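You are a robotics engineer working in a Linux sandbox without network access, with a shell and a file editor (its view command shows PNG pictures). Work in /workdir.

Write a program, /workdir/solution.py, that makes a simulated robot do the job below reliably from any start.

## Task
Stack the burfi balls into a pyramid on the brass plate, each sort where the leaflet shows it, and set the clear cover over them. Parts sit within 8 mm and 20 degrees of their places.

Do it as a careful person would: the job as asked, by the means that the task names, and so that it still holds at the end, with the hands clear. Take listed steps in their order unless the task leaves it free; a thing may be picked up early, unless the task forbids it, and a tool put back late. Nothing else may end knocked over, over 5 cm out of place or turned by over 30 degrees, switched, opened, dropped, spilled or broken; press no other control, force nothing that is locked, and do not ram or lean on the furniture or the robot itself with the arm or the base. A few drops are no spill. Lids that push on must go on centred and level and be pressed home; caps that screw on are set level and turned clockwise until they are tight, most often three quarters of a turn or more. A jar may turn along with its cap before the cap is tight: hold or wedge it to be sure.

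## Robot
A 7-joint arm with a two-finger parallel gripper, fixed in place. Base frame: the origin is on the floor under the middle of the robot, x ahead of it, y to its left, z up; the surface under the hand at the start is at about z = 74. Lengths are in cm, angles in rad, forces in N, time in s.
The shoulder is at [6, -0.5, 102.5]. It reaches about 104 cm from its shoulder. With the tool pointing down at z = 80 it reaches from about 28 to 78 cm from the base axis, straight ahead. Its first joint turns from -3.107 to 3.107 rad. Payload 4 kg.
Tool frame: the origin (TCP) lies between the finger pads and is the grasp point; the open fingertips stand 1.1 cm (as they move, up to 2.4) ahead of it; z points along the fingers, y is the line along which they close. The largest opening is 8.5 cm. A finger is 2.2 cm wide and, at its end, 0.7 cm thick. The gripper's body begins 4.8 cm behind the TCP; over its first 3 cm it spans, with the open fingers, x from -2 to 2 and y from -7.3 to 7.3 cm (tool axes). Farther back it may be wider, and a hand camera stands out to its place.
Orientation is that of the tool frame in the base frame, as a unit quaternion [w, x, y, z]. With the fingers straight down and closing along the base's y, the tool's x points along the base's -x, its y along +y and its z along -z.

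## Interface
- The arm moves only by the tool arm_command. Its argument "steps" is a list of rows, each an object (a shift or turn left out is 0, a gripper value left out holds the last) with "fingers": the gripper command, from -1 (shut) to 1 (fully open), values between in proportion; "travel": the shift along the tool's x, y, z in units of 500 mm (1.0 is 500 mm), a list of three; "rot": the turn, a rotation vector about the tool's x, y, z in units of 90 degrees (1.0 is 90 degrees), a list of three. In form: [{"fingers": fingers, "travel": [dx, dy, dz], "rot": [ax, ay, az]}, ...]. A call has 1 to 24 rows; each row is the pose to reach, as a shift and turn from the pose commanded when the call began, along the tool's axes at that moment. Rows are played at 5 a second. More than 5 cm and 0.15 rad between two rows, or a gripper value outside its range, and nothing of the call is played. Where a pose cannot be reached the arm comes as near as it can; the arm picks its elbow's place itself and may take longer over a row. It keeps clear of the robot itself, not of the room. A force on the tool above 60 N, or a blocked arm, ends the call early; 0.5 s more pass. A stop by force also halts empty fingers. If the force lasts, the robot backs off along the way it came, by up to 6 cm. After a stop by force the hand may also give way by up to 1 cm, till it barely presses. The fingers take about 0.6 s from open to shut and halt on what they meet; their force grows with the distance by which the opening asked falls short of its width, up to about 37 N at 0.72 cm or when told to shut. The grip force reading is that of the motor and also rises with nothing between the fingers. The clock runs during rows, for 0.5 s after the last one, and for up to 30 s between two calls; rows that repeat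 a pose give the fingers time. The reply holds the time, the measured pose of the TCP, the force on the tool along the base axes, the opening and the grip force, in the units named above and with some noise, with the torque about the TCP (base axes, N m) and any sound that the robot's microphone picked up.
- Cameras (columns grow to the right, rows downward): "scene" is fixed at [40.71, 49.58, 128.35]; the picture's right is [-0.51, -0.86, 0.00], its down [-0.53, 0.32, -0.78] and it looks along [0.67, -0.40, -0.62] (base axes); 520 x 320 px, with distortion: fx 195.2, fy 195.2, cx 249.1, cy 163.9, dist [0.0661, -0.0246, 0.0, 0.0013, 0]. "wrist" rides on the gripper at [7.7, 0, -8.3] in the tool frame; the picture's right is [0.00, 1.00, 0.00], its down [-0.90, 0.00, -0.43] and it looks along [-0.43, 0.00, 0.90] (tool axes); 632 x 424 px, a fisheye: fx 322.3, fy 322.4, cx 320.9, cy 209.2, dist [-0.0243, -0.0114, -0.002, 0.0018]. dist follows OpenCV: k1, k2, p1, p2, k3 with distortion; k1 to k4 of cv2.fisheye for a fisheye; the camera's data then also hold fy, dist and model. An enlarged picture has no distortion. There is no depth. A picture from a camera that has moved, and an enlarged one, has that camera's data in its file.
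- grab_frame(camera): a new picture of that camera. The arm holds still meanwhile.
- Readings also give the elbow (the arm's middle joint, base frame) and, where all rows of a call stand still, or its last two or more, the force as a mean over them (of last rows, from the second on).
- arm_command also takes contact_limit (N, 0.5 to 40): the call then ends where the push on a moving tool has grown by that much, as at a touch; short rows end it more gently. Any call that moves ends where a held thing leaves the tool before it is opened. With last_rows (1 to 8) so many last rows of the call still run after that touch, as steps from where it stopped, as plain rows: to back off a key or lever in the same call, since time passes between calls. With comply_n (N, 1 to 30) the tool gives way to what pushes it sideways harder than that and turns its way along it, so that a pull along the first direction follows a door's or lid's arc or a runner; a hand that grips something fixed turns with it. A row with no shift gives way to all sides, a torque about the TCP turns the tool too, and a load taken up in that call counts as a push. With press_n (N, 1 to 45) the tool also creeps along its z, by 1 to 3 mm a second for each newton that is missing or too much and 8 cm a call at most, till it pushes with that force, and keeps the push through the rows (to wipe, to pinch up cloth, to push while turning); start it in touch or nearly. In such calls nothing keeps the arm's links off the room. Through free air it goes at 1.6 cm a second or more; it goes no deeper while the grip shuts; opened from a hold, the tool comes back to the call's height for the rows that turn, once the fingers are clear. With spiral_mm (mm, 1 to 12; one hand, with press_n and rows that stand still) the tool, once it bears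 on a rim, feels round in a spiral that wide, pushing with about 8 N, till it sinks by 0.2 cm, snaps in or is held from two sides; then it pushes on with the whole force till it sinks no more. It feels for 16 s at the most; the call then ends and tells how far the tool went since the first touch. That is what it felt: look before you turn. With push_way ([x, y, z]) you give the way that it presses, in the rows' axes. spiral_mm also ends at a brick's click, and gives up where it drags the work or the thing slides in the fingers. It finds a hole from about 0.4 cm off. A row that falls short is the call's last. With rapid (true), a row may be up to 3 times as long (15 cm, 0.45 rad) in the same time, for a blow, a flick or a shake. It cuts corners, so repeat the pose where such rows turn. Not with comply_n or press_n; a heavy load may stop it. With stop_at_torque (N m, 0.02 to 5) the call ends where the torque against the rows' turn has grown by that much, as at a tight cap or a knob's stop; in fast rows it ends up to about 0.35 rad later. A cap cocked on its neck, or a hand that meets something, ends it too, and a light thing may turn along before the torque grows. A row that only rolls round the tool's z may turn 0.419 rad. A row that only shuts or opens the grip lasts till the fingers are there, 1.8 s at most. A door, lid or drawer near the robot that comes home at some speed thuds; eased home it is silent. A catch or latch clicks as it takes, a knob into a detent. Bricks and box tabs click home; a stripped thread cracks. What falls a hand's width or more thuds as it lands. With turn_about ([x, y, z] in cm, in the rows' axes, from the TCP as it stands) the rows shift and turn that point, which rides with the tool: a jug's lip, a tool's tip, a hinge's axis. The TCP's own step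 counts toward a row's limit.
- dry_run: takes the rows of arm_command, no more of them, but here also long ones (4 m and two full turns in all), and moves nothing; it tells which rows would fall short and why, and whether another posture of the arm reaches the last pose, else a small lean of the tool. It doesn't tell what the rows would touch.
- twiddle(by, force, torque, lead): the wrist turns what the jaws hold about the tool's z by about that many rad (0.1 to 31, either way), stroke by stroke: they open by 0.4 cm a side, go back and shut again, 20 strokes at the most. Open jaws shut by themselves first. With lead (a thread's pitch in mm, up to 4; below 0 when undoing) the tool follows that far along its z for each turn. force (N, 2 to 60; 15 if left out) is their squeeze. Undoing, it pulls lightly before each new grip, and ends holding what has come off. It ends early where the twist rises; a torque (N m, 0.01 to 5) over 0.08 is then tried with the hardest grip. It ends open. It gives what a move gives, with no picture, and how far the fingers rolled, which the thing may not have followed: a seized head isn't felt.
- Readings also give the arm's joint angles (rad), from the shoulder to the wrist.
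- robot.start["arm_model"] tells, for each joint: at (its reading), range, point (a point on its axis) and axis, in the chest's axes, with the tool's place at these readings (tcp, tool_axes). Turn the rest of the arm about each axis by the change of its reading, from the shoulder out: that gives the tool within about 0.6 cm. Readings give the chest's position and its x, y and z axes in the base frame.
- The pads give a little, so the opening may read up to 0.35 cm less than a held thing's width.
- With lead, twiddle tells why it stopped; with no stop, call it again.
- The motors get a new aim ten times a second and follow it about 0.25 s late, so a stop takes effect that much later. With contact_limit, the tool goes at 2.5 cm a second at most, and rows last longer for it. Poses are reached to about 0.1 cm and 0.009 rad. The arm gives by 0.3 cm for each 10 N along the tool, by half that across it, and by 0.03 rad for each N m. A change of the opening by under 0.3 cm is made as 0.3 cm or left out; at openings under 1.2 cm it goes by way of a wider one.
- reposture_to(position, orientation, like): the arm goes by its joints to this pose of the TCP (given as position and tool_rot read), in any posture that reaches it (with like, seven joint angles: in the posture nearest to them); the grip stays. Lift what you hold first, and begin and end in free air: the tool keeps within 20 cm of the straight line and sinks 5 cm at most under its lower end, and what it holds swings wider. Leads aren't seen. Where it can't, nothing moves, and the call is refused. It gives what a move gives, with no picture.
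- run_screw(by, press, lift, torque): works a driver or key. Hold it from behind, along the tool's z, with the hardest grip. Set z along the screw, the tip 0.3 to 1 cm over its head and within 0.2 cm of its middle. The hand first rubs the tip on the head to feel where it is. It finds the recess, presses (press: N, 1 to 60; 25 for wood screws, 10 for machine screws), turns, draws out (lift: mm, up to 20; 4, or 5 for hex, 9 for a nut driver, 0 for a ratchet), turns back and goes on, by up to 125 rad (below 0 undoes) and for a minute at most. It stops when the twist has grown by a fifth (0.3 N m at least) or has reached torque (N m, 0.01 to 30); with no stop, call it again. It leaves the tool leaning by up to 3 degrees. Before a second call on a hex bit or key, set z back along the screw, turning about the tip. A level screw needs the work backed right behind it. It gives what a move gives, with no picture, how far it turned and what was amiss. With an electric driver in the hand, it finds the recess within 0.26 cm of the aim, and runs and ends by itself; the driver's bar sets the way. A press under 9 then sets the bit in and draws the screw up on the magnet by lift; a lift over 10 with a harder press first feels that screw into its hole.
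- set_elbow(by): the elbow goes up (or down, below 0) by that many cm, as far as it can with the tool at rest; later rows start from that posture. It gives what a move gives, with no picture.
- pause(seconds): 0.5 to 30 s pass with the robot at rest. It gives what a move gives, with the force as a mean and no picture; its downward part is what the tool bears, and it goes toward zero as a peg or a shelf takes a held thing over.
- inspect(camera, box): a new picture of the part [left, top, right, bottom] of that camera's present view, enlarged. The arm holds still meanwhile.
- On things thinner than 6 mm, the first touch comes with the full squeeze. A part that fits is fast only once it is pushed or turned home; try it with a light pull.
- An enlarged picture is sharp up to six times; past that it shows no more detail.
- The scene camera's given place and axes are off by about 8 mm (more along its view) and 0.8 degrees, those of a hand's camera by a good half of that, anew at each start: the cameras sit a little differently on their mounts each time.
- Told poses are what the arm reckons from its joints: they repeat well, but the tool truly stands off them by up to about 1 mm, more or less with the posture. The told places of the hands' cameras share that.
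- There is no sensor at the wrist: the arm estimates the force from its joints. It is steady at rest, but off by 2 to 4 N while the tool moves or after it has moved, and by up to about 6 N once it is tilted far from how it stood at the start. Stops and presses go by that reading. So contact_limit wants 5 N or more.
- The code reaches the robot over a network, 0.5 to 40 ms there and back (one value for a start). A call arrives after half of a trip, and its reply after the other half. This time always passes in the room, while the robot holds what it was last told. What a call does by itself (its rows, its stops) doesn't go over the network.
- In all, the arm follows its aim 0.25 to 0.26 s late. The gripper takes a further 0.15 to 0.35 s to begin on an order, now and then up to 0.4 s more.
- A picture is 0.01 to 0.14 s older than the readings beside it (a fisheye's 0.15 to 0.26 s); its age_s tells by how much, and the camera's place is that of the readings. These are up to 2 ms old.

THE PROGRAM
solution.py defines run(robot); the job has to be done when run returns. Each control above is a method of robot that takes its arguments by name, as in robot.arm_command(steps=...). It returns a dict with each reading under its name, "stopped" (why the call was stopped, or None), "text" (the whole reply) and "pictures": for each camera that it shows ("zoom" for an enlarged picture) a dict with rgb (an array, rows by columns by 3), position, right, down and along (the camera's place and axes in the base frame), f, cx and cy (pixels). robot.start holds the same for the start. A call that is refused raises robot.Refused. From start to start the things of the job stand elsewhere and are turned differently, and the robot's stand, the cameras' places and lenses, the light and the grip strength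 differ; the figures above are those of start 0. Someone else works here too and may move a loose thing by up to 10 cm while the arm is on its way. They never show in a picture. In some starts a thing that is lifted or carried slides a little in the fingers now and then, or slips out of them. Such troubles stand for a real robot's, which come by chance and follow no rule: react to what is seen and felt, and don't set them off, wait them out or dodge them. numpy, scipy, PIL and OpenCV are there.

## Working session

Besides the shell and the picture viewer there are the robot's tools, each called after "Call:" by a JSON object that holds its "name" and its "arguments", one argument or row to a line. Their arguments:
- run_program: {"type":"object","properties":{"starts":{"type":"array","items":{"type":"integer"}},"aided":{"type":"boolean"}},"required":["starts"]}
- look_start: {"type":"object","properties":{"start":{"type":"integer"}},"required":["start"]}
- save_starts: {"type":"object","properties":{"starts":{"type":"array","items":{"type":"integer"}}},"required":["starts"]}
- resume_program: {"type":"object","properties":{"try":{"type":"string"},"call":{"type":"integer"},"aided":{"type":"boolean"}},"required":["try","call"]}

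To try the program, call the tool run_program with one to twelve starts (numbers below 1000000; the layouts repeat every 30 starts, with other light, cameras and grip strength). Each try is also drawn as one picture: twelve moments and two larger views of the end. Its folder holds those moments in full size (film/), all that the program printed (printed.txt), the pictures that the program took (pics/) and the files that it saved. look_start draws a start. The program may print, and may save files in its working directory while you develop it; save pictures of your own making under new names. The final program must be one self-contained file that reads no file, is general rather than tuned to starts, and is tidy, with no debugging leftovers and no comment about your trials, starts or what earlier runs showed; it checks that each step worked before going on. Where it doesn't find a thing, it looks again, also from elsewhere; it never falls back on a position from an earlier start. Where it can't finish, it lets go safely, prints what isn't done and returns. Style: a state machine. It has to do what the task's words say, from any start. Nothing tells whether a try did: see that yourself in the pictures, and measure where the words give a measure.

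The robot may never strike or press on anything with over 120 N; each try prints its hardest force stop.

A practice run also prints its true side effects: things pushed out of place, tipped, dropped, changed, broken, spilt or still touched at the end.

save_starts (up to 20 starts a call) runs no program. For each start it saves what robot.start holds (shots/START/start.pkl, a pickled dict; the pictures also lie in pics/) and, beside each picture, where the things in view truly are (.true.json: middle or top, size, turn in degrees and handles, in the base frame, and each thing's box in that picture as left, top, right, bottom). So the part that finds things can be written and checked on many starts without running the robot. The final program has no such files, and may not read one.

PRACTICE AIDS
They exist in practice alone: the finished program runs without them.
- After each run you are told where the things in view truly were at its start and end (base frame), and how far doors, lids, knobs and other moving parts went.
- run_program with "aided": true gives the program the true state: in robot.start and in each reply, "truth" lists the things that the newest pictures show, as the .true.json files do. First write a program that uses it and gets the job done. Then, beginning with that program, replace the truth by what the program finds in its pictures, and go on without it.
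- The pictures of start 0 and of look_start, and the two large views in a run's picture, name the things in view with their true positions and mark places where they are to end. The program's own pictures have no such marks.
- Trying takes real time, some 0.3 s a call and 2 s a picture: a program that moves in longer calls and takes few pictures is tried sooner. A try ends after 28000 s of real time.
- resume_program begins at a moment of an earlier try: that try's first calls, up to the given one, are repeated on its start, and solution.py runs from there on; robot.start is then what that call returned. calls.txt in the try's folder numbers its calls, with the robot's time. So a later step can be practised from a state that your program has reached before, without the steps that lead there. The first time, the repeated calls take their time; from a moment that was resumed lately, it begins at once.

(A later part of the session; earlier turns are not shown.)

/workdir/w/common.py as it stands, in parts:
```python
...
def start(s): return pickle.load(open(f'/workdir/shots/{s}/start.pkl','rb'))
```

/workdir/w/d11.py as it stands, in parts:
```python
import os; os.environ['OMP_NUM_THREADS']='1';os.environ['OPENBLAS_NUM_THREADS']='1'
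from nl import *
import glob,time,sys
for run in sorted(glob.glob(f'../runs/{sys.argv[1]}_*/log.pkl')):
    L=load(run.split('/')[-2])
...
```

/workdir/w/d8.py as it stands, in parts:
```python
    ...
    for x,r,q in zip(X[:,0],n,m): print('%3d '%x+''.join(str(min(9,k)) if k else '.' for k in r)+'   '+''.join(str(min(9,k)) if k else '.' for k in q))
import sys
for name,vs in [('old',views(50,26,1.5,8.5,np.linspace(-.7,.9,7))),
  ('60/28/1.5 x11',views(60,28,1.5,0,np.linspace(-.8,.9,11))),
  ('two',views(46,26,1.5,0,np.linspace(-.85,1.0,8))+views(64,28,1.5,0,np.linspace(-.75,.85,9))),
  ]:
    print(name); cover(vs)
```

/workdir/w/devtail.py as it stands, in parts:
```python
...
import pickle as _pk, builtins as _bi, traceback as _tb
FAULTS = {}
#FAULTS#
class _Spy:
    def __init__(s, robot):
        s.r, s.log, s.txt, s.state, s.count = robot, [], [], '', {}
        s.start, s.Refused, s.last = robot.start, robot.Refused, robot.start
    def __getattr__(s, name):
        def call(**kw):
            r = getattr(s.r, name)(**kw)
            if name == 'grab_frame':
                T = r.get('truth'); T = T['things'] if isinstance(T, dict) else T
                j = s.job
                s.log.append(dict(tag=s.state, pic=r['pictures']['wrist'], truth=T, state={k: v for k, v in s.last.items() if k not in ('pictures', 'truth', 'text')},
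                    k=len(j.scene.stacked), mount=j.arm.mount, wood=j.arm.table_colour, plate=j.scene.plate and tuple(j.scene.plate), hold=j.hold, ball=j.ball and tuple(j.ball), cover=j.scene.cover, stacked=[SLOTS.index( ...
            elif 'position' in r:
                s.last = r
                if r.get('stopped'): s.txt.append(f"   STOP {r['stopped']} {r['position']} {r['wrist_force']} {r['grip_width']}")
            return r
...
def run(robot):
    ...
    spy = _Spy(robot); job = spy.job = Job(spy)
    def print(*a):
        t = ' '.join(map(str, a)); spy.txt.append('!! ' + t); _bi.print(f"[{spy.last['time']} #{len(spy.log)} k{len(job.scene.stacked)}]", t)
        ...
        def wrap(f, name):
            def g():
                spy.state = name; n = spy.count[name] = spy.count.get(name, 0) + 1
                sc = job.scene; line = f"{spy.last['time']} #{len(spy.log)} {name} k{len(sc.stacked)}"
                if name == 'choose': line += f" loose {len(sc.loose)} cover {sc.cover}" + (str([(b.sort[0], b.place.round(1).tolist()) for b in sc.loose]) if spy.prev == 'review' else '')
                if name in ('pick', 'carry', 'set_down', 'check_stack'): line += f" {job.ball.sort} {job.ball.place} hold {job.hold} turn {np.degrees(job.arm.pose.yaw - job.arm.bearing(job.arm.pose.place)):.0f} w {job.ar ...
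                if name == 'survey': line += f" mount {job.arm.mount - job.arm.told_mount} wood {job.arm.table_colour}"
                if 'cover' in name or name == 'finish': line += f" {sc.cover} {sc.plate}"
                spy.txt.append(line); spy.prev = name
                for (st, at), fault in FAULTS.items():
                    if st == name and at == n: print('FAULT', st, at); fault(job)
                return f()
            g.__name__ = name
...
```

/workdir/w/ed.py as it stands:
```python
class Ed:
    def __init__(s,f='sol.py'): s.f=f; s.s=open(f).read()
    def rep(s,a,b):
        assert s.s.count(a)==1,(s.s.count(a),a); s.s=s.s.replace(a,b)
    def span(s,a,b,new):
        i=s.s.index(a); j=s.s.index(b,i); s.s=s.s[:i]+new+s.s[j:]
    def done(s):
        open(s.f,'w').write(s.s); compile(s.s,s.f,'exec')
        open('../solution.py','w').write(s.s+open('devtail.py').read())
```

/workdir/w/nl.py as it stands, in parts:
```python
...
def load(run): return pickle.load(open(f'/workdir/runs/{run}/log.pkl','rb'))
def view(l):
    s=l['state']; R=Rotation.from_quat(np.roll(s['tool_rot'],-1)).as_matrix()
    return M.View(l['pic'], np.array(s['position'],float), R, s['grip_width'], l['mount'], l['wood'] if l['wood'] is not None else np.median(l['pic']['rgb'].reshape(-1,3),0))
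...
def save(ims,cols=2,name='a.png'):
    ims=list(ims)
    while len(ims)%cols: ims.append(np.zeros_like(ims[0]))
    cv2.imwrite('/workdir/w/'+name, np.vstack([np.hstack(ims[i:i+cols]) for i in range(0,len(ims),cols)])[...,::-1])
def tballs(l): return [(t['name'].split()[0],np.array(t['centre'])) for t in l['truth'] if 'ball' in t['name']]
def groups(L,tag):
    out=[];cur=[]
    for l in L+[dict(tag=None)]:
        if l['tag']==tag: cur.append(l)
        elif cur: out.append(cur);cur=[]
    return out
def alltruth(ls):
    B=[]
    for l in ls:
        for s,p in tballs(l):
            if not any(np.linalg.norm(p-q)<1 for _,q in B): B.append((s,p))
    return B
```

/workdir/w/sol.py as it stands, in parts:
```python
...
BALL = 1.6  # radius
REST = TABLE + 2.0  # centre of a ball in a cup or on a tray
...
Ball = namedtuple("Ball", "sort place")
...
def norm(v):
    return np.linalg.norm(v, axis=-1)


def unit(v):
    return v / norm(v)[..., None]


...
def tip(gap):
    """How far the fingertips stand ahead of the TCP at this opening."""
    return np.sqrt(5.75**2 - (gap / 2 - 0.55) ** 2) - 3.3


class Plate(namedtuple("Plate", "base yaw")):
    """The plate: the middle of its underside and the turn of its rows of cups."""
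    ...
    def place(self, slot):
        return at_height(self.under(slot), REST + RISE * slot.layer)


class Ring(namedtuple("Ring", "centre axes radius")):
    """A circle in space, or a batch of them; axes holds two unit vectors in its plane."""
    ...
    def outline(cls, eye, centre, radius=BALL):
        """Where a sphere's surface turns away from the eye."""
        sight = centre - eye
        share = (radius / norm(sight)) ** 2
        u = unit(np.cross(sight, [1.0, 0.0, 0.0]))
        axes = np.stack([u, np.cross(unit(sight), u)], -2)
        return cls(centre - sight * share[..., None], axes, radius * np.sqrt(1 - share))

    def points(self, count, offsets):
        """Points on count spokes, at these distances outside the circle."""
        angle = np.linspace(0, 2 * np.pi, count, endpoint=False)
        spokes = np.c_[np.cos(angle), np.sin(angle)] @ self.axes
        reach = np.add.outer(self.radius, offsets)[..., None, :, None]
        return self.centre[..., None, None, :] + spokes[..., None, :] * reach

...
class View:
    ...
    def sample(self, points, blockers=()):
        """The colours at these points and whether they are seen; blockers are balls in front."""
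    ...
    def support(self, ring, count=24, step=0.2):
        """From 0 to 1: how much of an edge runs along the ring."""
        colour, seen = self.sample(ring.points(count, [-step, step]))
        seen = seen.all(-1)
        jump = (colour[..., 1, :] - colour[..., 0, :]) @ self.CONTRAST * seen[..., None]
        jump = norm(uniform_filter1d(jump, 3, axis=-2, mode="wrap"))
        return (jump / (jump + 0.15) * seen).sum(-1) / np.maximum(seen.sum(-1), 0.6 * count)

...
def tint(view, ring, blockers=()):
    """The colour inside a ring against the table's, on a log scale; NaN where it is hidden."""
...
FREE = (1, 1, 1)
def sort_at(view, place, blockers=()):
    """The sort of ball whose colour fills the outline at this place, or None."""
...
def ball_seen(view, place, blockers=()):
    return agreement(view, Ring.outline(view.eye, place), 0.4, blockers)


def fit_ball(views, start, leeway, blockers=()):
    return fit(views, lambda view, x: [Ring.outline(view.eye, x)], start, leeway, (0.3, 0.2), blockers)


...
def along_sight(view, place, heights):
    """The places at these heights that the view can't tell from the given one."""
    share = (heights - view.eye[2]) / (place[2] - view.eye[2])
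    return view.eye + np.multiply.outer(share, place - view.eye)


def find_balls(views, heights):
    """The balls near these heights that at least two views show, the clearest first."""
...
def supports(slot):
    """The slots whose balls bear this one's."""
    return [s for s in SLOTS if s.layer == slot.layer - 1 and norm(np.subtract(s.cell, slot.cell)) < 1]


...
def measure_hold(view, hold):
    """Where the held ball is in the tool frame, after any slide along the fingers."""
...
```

```bash
cd /workdir/w; cat > d12.py <<'EOF'
import os; os.environ['OMP_NUM_THREADS']='1';os.environ['OPENBLAS_NUM_THREADS']='1'
from nl import *
import glob,time,sys
rows=[]
for run in sorted(glob.glob(f'../runs/{sys.argv[1]}_*/log.pkl')):
    L=load(run.split('/')[-2])
    for g in groups(L,'survey')[:1]:
        vs=[view(l) for l in g]; plate=M.Plate(*g[0]['plate'])
        F=[b for b in M.find_balls(vs,[M.REST]) if M.norm((b.place-plate.base)[:2])>9.8]
        T=alltruth(g)
        for b in F:
            true=any(M.norm(b.place-p)<1 for _,p in T)
            W=[v for v in vs if M.unit(v.eye-b.place)[2]>.55 and v.sample(M.Ring.outline(v.eye,b.place).points(12,[0.4]))[1].mean()>.8]
            sh=[M.ball_seen(v,b.place) for v in W]; so=[M.sort_at(v,b.place)==b.sort for v in W]; su=[v.support(M.Ring.outline(v.eye,b.place),24,.2) for v in W]
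            t=np.nanmedian([M.tint(v,M.Ring.outline(v.eye,b.place)) for v in W],0)
            r=[true,'psc'.index(b.sort[0]),len(W),np.mean(sh),np.median(sh),np.mean(so),np.mean(su),b.place[2],*t]
            rows.append(r)
            if not true: print(run.split('/')[-2],b.place,np.array(r),flush=True)
a=np.array(rows)
for k in range(3):
    b=a[(a[:,0]==1)&(a[:,1]==k)]; print(k,len(b))
    for q in (0,5,50,100): print('  ',q,np.percentile(b[:,2:],q,axis=0))
EOF
python d12.py 011
```

```text
011_start16 [70.25 64.44 76.04] [ 0.    2.    3.    0.53  0.57  1.    0.56 76.04  0.17 -0.26 -0.34  0.03 -0.92]
011_start17 [65.19 59.7  75.9 ] [ 0.    2.    4.    0.43  0.54  0.75  0.52 75.9   0.06 -0.24 -0.31  0.03 -1.22]
011_start41 [75.34 64.53 75.95] [ 0.    2.    2.    0.63  0.63  1.    0.57 75.95  0.04 -0.28 -0.35  0.03 -1.11]
011_start41 [52.62 38.41 75.35] [ 0.    2.    4.    0.18  0.17  1.    0.46 75.35  0.25 -0.17 -0.36  0.01 -0.24]
011_start43 [65.59 64.51 75.9 ] [ 0.    2.    4.    0.53  0.56  1.    0.57 75.9   0.1  -0.27 -0.31  0.03 -1.15]
011_start44 [65.   59.57 76.25] [ 0.    2.    4.    0.5   0.55  0.75  0.52 76.25  0.07 -0.24 -0.32  0.03 -1.16]
011_start46 [70.28 64.38 76.04] [ 0.    2.    3.    0.63  0.63  1.    0.55 76.04  0.19 -0.28 -0.34  0.02 -1.07]
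011_start46 [82.37  2.33 77.07] [ 0.    2.    5.    0.39  0.42  1.    0.38 77.07  0.3  -0.2  -0.34  0.    0.06]
011_start48 [75.48 59.54 75.86] [ 0.    2.    4.    0.59  0.59  0.75  0.52 75.86  0.11 -0.29 -0.34  0.03 -0.9 ]
011_start6 [70.51 54.71 75.86] [ 0.    2.    4.    0.4   0.49  0.75  0.49 75.86  0.14 -0.27 -0.31  0.02 -0.98]
0 90
   0 [ 4.    0.73  0.64  1.    0.73 75.83 -0.3   0.06  0.09  0.02 -0.64]
   5 [ 4.    0.82  0.85  1.    0.75 75.85 -0.28  0.08  0.09  0.03 -0.57]
   50 [ 4.    0.98  1.    1.    0.79 75.95 -0.2   0.1   0.13  0.04 -0.35]
   100 [ 7.    1.    1.    1.    0.84 76.16 -0.04  0.13  0.17  0.05 -0.13]
1 40
   0 [ 4.    0.79  0.84  1.    0.69 75.81 -1.29 -0.11 -0.26  0.04 -1.66]
   5 [ 4.    0.84  0.89  1.    0.71 75.88 -1.27 -0.11 -0.26  0.04 -1.65]
   50 [ 5.    0.96  1.    1.    0.75 75.96 -1.08 -0.09 -0.22  0.05 -1.5 ]
   100 [ 7.    1.    1.    1.    0.8  76.13 -0.97 -0.06 -0.2   0.06 -1.33]
2 10
   0 [ 3.    0.64  0.72  1.    0.57 76.03  0.19 -0.19 -0.29  0.02 -0.14]
   5 [ 3.45  0.68  0.73  1.    0.58 76.04  0.21 -0.18 -0.29  0.02 -0.12]
   50 [ 5.    0.87  0.91  1.    0.61 76.08  0.31 -0.17 -0.28  0.02 -0.03]
   100 [ 6.    0.94  0.99  1.    0.64 76.24  0.38 -0.16 -0.26  0.03  0.11]
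```

```bash
cd /workdir/w; python - <<'EOF'
from ed import Ed
e=Ed()
e.span('''        places = along_sight(view, place, np.arange(REST - 1''','''def supports(slot):''','''        places = along_sight(view, place, np.arange(REST - 1, heights[-1] + 1.5, 0.1))
        witnesses = [v for v in views if overlooks(v, place)]
        score = sum(v.support(Ring.outline(v.eye, places), 36, 0.15) for v in witnesses)
        place = places[np.argmax(score)]
        agreeing = [v for v in witnesses if sort_at(v, place) == sort]
        if len(agreeing) > 1:
            place = fit_ball(agreeing, place, FREE)
            clear = np.median([ball_seen(v, place) for v in witnesses]) > 0.55
            if clear and REST - 0.8 < place[2] < heights[-1] + 0.7:
                found.append(Ball(sort, place))
    return found


''')
e.rep("< BALL for _, ball in found)","< BALL for ball in found)")
e.rep('''    """The balls near these heights that at least two views show, the clearest first."""''','''    """The balls near these heights that at least two views show."""''')
e.rep('''def find_balls(views, heights):''','''def overlooks(view, place):
    """Whether the view would show all of a ball at this place, from above."""
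    seen = view.sample(Ring.outline(view.eye, place).points(12, [0.4]))[1]
    return seen.mean() > 0.8 and unit(view.eye - place)[2] > 0.55


def find_balls(views, heights):''')
e.done()
EOF
python d11.py 011 > d11.txt &
cat > d13.py <<'EOF'
from nl import *
import glob
ims=[]
for run in sorted(glob.glob('../runs/01[01]_*/log.pkl')):
    L=load(run.split('/')[-2])
    for l in L:
        if l['tag']=='pick_cover':
            v=view(l); t=[t for t in l['truth'] if 'cover' in t['name']][0]; top=np.r_[t['centre'][:2],86.0]
            print(run.split('/')[-2],'knob top in tool',(top-v.tcp)@v.tool,'tip %.2f'%M.tip(2.36),'lean %.2f'%np.arccos(-v.tool[2,2]))
            if '36' in run: ims.append(l['pic']['rgb'])
save(ims,2)
EOF
python d13.py; wait; cat d11.txt; for f in ../runs/01[01]_*/notes.txt; do awk -v f=$f '/ carry k/{match($0,/hold \[[^]]*\]/);h=substr($0,RSTART,RLENGTH)} / check_stack k/{match($0,/hold \[[^]]*\]/);g=substr($0,RSTART,RLENGTH); if(g!=h) print f,$4,h,g}' $f; done
```

```text
010_start31 knob top in tool [-0.03  0.12  0.53] tip 2.42 lean 0.02
010_start32 knob top in tool [ 0.14 -0.03  0.65] tip 2.42 lean 0.16
010_start34 knob top in tool [ 0.02 -0.17  0.52] tip 2.42 lean 0.07
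010_start35 knob top in tool [ 0.03 -0.    0.59] tip 2.42 lean 0.00
010_start36 knob top in tool [0.29 0.12 0.78] tip 2.42 lean 0.36
010_start36 knob top in tool [0.19 0.14 0.78] tip 2.42 lean 0.34
010_start37 knob top in tool [0.02 0.02 0.5 ] tip 2.42 lean 0.00
010_start38 knob top in tool [-0.03  0.03  0.54] tip 2.42 lean 0.00
010_start39 knob top in tool [0.29 0.13 0.72] tip 2.42 lean 0.25
010_start40 knob top in tool [-0.03  0.11  0.49] tip 2.42 lean 0.00
010_start42 knob top in tool [-0.07  0.03  0.5 ] tip 2.42 lean 0.00
011_start14 knob top in tool [-0.2   0.02  0.52] tip 2.42 lean 0.00
011_start16 knob top in tool [ 0.1  -0.01  0.53] tip 2.42 lean 0.00
011_start17 knob top in tool [0.01 0.1  0.46] tip 2.42 lean 0.00
011_start33 knob top in tool [-0.05 -0.07  0.45] tip 2.42 lean 0.00
011_start41 knob top in tool [ 0.25 -0.    1.  ] tip 2.42 lean 0.49
011_start43 knob top in tool [-0.06 -0.01  0.5 ] tip 2.42 lean 0.01
011_start44 knob top in tool [-0.03  0.13  0.52] tip 2.42 lean 0.00
011_start46 knob top in tool [-1.03  8.71  0.48] tip 2.42 lean 0.00
011_start46 knob top in tool [-0.13 -0.03  0.44] tip 2.42 lean 0.01
011_start48 knob top in tool [0.09 0.03 0.8 ] tip 2.42 lean 0.30
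011_start6 knob top in tool [0.25 0.07 0.88] tip 2.42 lean 0.36
011_start14 9.1s 14 maxerr 0.29 false [] cover [ 0.03 -0.13]
011_start16 9.1s 14 maxerr 0.21 false [('coconut', [70.0, 64.0, 76.0])] cover [-0.    0.04]
011_start17 8.9s 14 maxerr 0.21 false [] cover [-0.04  0.06]
011_start33 7.2s 14 maxerr 0.24 false [] cover [-0.08 -0.02]
011_start41 7.2s 14 maxerr 0.15 false [('coconut', [75.0, 65.0, 76.0])] cover [0.   0.02]
011_start43 9.0s 14 maxerr 0.21 false [('coconut', [66.0, 65.0, 76.0])] cover [-0.04 -0.05]
011_start44 9.2s 14 maxerr 0.19 false [('coconut', [65.0, 60.0, 76.0])] cover [-0.    0.04]
011_start46 9.1s 14 maxerr 0.17 false [('coconut', [70.0, 64.0, 76.0])] cover [ 0.02 -0.  ]
011_start46 8.3s 0 maxerr 0.00 false [('coconut', [70.0, 64.0, 76.0])] cover [ 0.06 -0.1 ]
011_start48 8.1s 14 maxerr 0.18 false [('coconut', [75.0, 60.0, 76.0])] cover [-0.01  0.05]
011_start6 9.3s 14 maxerr 0.21 false [('coconut', [70.0, 55.0, 76.0])] cover [0.04 0.1 ]
../runs/010_start31/notes.txt k7 hold [ 0.52 -0.    1.62] hold [ 0.52 -0.    1.79]
../runs/010_start33/notes.txt k8 hold [-0.41 -0.    1.71] hold [-0.41 -0.    1.86]
../runs/010_start35/notes.txt k10 hold [-0.02 -0.    1.71] hold [-0.03 -0.    2.03]
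../runs/010_start38/notes.txt k5 hold [0.1  0.   1.73] hold [ 0.1 -0.   1.9]
../runs/010_start38/notes.txt k7 hold [ 0.44 -0.    1.71] hold [ 0.45 -0.    1.92]
../runs/010_start40/notes.txt k10 hold [ 0.11 -0.    1.68] hold [ 0.11 -0.    2.11]
../runs/010_start42/notes.txt k6 hold [-0.6  -0.    1.77] hold [-0.6  -0.    2.15]
../runs/011_start14/notes.txt k7 hold [ 0.34 -0.    1.67] hold [0.35 0.   2.21]
../runs/011_start16/notes.txt k6 hold [-0.63 -0.    1.75] hold [-0.63 -0.    1.92]
../runs/011_start17/notes.txt k4 hold [-0.1   0.    1.69] hold [-0.1  -0.    1.84]
../runs/011_start33/notes.txt k4 hold [-0.03 -0.    1.9 ] hold [-0.02 -0.    2.06]
../runs/011_start33/notes.txt k8 hold [-0.49 -0.    1.71] hold [-0.49 -0.    1.87]
../runs/011_start41/notes.txt k7 hold [ 0.28 -0.    1.79] hold [0.28 0.   1.98]
../runs/011_start43/notes.txt k13 hold [-0.46 -0.    1.83] hold [-0.46 -0.    2.06]
../runs/011_start44/notes.txt k10 hold [-0.01 -0.    1.73] hold [-0.01 -0.    2.19]
../runs/011_start46/notes.txt k7 hold [0.39 0.   1.74] hold [ 0.39 -0.    1.89]
../runs/011_start48/notes.txt k6 hold [-0.55  0.    1.72] hold [-0.55 -0.    1.94]
../runs/011_start6/notes.txt k12 hold [0.48 0.   1.71] hold [ 0.49 -0.    2.05]
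```

View /workdir/w/a.png

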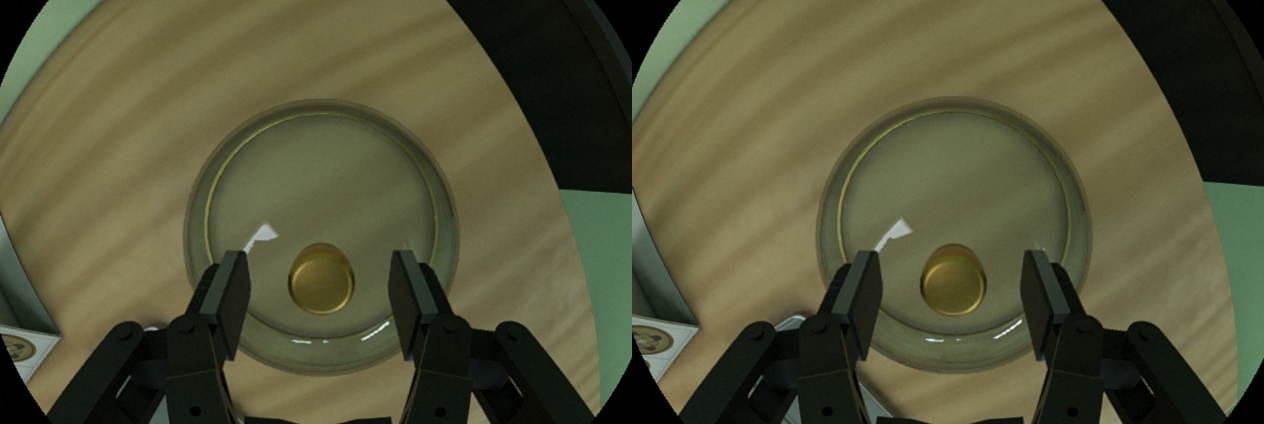

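```bash
cd /workdir/w; cat > d14.py <<'EOF'
from nl import *
import glob
E=[]
for run in sorted(glob.glob('../runs/01[01]_*/log.pkl')):
    L=load(run.split('/')[-2])
    for i,l in enumerate(L):
        if l['tag'] in('carry','set_down'):
            v=view(l); T=[(p-v.tcp)@v.tool for _,p in tballs(l)]; t=min(T,key=M.norm)
            if M.norm(t)>3: continue
            h=M.measure_hold(v,l['hold']); E.append([l['tag']=='carry',*(t-l['hold']),h[2]-t[2]])
            if abs(h[2]-t[2])>.2 or M.norm(t-l['hold'])>.28: print(run.split('/')[-2],l['tag'],l['k'],l['ball'][0],'assumed',l['hold'],'true',t,'measured %.2f'%h[2])
E=np.array(E); print(len(E),np.percentile(E[:,1:],[0,1,50,99,100],axis=0))
EOF
python d14.py
```

```text
010_start31 carry 10 peanut assumed [ 0.03 -0.    1.67] true [-0.26 -0.01  1.68] measured 1.53
010_start34 carry 12 peanut assumed [-0.55  0.    1.75] true [-0.5   0.02  1.77] measured 1.33
010_start35 carry 9 peanut assumed [-0.02 -0.    1.71] true [-0.02 -0.01  2.09] measured 2.03
010_start36 carry 12 peanut assumed [-0.45 -0.    1.72] true [-0.52 -0.    1.97] measured 1.75
010_start37 carry 12 peanut assumed [-0.24  0.    1.76] true [-0.28 -0.    1.81] measured 1.61
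010_start40 carry 9 peanut assumed [ 0.11 -0.    1.68] true [-0.    0.04  2.08] measured 2.11
011_start14 carry 6 sesame assumed [ 0.34 -0.    1.67] true [ 0.44 -0.06  2.1 ] measured 2.21
011_start14 carry 12 peanut assumed [-0.44 -0.    1.77] true [-0.38 -0.06  1.78] measured 1.45
011_start44 carry 9 peanut assumed [-0.01 -0.    1.73] true [-0.03 -0.    2.19] measured 2.19
011_start48 carry 12 peanut assumed [-0.45 -0.    1.67] true [-0.47  0.03  1.74] measured 1.35
011_start6 set_down 11 peanut assumed [0.48 0.   1.71] true [ 0.58 -0.02  2.1 ] measured 2.05
011_start6 carry 12 peanut assumed [-0.43  0.    1.75] true [-0.39 -0.09  1.73] measured 1.35
612 [[-0.29 -0.17 -0.23 -0.44]
 [-0.16 -0.13 -0.12 -0.2 ]
 [ 0.01 -0.    0.03 -0.02]
 [ 0.19  0.11  0.24  0.15]
 [ 0.25  0.15  0.46  0.18]]
```

```bash
cd /workdir/w; python - <<'EOF'
d=open('devtail.py').read()
d=d.replace('''FAULTS = {}
#FAULTS#
''','''def FAULTS(rng): return {}
#FAULTS#
''')
d=d.replace('''            r = getattr(s.r, name)(**kw)
''','''            if name == 'arm_command' and s.drop is not None and len(kw['steps']) > 3:
                n = max(1, int(s.drop * min(len(kw['steps']), 20))); s.drop = None
                steps = [dict(x) for x in kw['steps'][:n + 4]]
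                steps += [dict(steps[-1]) for _ in range(n + 4 - len(steps))]
                for x in steps[n:]: x['fingers'] = 0.05
                r = dict(s.r.arm_command(steps=steps)); r['stopped'] = 'FAULT at %s' % r['position']
            else: r = getattr(s.r, name)(**kw)
''')
d=d.replace("s.start, s.Refused, s.last = robot.start, robot.Refused, robot.start","s.start, s.Refused, s.last, s.drop = robot.start, robot.Refused, robot.start, None")
d=d.replace('''                for (st, at), fault in FAULTS.items():
                    if st == name and at == n: print('FAULT', st, at); fault(job)
''','''                if (name, n) in faults: spy.drop = faults[name, n]
''')
d=d.replace("    def print(*a):","    faults = FAULTS(np.random.default_rng(int(robot.start['pictures']['wrist']['rgb'].sum())))\n    def print(*a):")
d=d.replace("s.log.append(dict(tag=s.state,","s.log.append(dict(t=r.get('time'), tag=s.state,")
open('devtail.py','w').write(d)
open('mk.py','w').write('''import sys
F={'none':'','balls':"def FAULTS(rng): return {('carry', int(n)): rng.uniform(0.05, 1.0) for n in (rng.integers(1, 9), rng.integers(9, 16))}",
'cover':"def FAULTS(rng): return {('carry_cover', 1): rng.uniform(0.3, 1.0)}"}
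open('/workdir/solution.py','w').write(open('/workdir/w/sol.py').read()+open('/workdir/w/devtail.py').read().replace('#FAULTS#',F.get(sys.argv[1],sys.argv[1])))
''')
EOF
python mk.py balls; python -c "compile(open('../solution.py').read(),'s','exec')"; tail -45 ../solution.py | cut -c1-170; rm -rf ../runs/009_start*/pics ../runs/010_start*/pics
```

```text
        def call(**kw):
            if name == 'arm_command' and s.drop is not None and len(kw['steps']) > 3:
                n = max(1, int(s.drop * min(len(kw['steps']), 20))); s.drop = None
                steps = [dict(x) for x in kw['steps'][:n + 4]]
                steps += [dict(steps[-1]) for _ in range(n + 4 - len(steps))]
                for x in steps[n:]: x['fingers'] = 0.05
                r = dict(s.r.arm_command(steps=steps)); r['stopped'] = 'FAULT at %s' % r['position']
            else: r = getattr(s.r, name)(**kw)
            if name == 'grab_frame':
                T = r.get('truth'); T = T['things'] if isinstance(T, dict) else T
                j = s.job
                s.log.append(dict(t=r.get('time'), tag=s.state, pic=r['pictures']['wrist'], truth=T, state={k: v for k, v in s.last.items() if k not in ('pictures', 'trut
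                    k=len(j.scene.stacked), mount=j.arm.mount, wood=j.arm.table_colour, plate=j.scene.plate and tuple(j.scene.plate), hold=j.hold, ball=j.ball and tuple(j
            elif 'position' in r:
                s.last = r
                if r.get('stopped'): s.txt.append(f"   STOP {r['stopped']} {r['position']} {r['wrist_force']} {r['grip_width']}")
            return r
        return call
def run(robot):
    global print
    np.set_printoptions(precision=2, suppress=True, linewidth=200)
    spy = _Spy(robot); job = spy.job = Job(spy)
    faults = FAULTS(np.random.default_rng(int(robot.start['pictures']['wrist']['rgb'].sum())))
    def print(*a):
        t = ' '.join(map(str, a)); spy.txt.append('!! ' + t); _bi.print(f"[{spy.last['time']} #{len(spy.log)} k{len(job.scene.stacked)}]", t)
    for name in 'unfold find_plate calibrate survey review choose aim pick carry set_down check_stack aim_cover pick_cover carry_cover seat_cover check_cover park_cover r
        if not hasattr(job, name): continue
        def wrap(f, name):
            def g():
                spy.state = name; n = spy.count[name] = spy.count.get(name, 0) + 1
                sc = job.scene; line = f"{spy.last['time']} #{len(spy.log)} {name} k{len(sc.stacked)}"
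                if name == 'choose': line += f" loose {len(sc.loose)} cover {sc.cover}" + (str([(b.sort[0], b.place.round(1).tolist()) for b in sc.loose]) if spy.prev == 
                if name in ('pick', 'carry', 'set_down', 'check_stack'): line += f" {job.ball.sort} {job.ball.place} hold {job.hold} turn {np.degrees(job.arm.pose.yaw - j
                if name == 'survey': line += f" mount {job.arm.mount - job.arm.told_mount} wood {job.arm.table_colour}"
                if 'cover' in name or name == 'finish': line += f" {sc.cover} {sc.plate}"
                spy.txt.append(line); spy.prev = name
                if (name, n) in faults: spy.drop = faults[name, n]
                return f()
            g.__name__ = name
            return g
        setattr(job, name, wrap(getattr(job, name), name))
    try: job.run()
    except Exception: print(_tb.format_exc())
    finally:
        _pk.dump(spy.log, open('log.pkl', 'wb')); open('notes.txt', 'w').write('\n'.join(spy.txt) + '\n')
```

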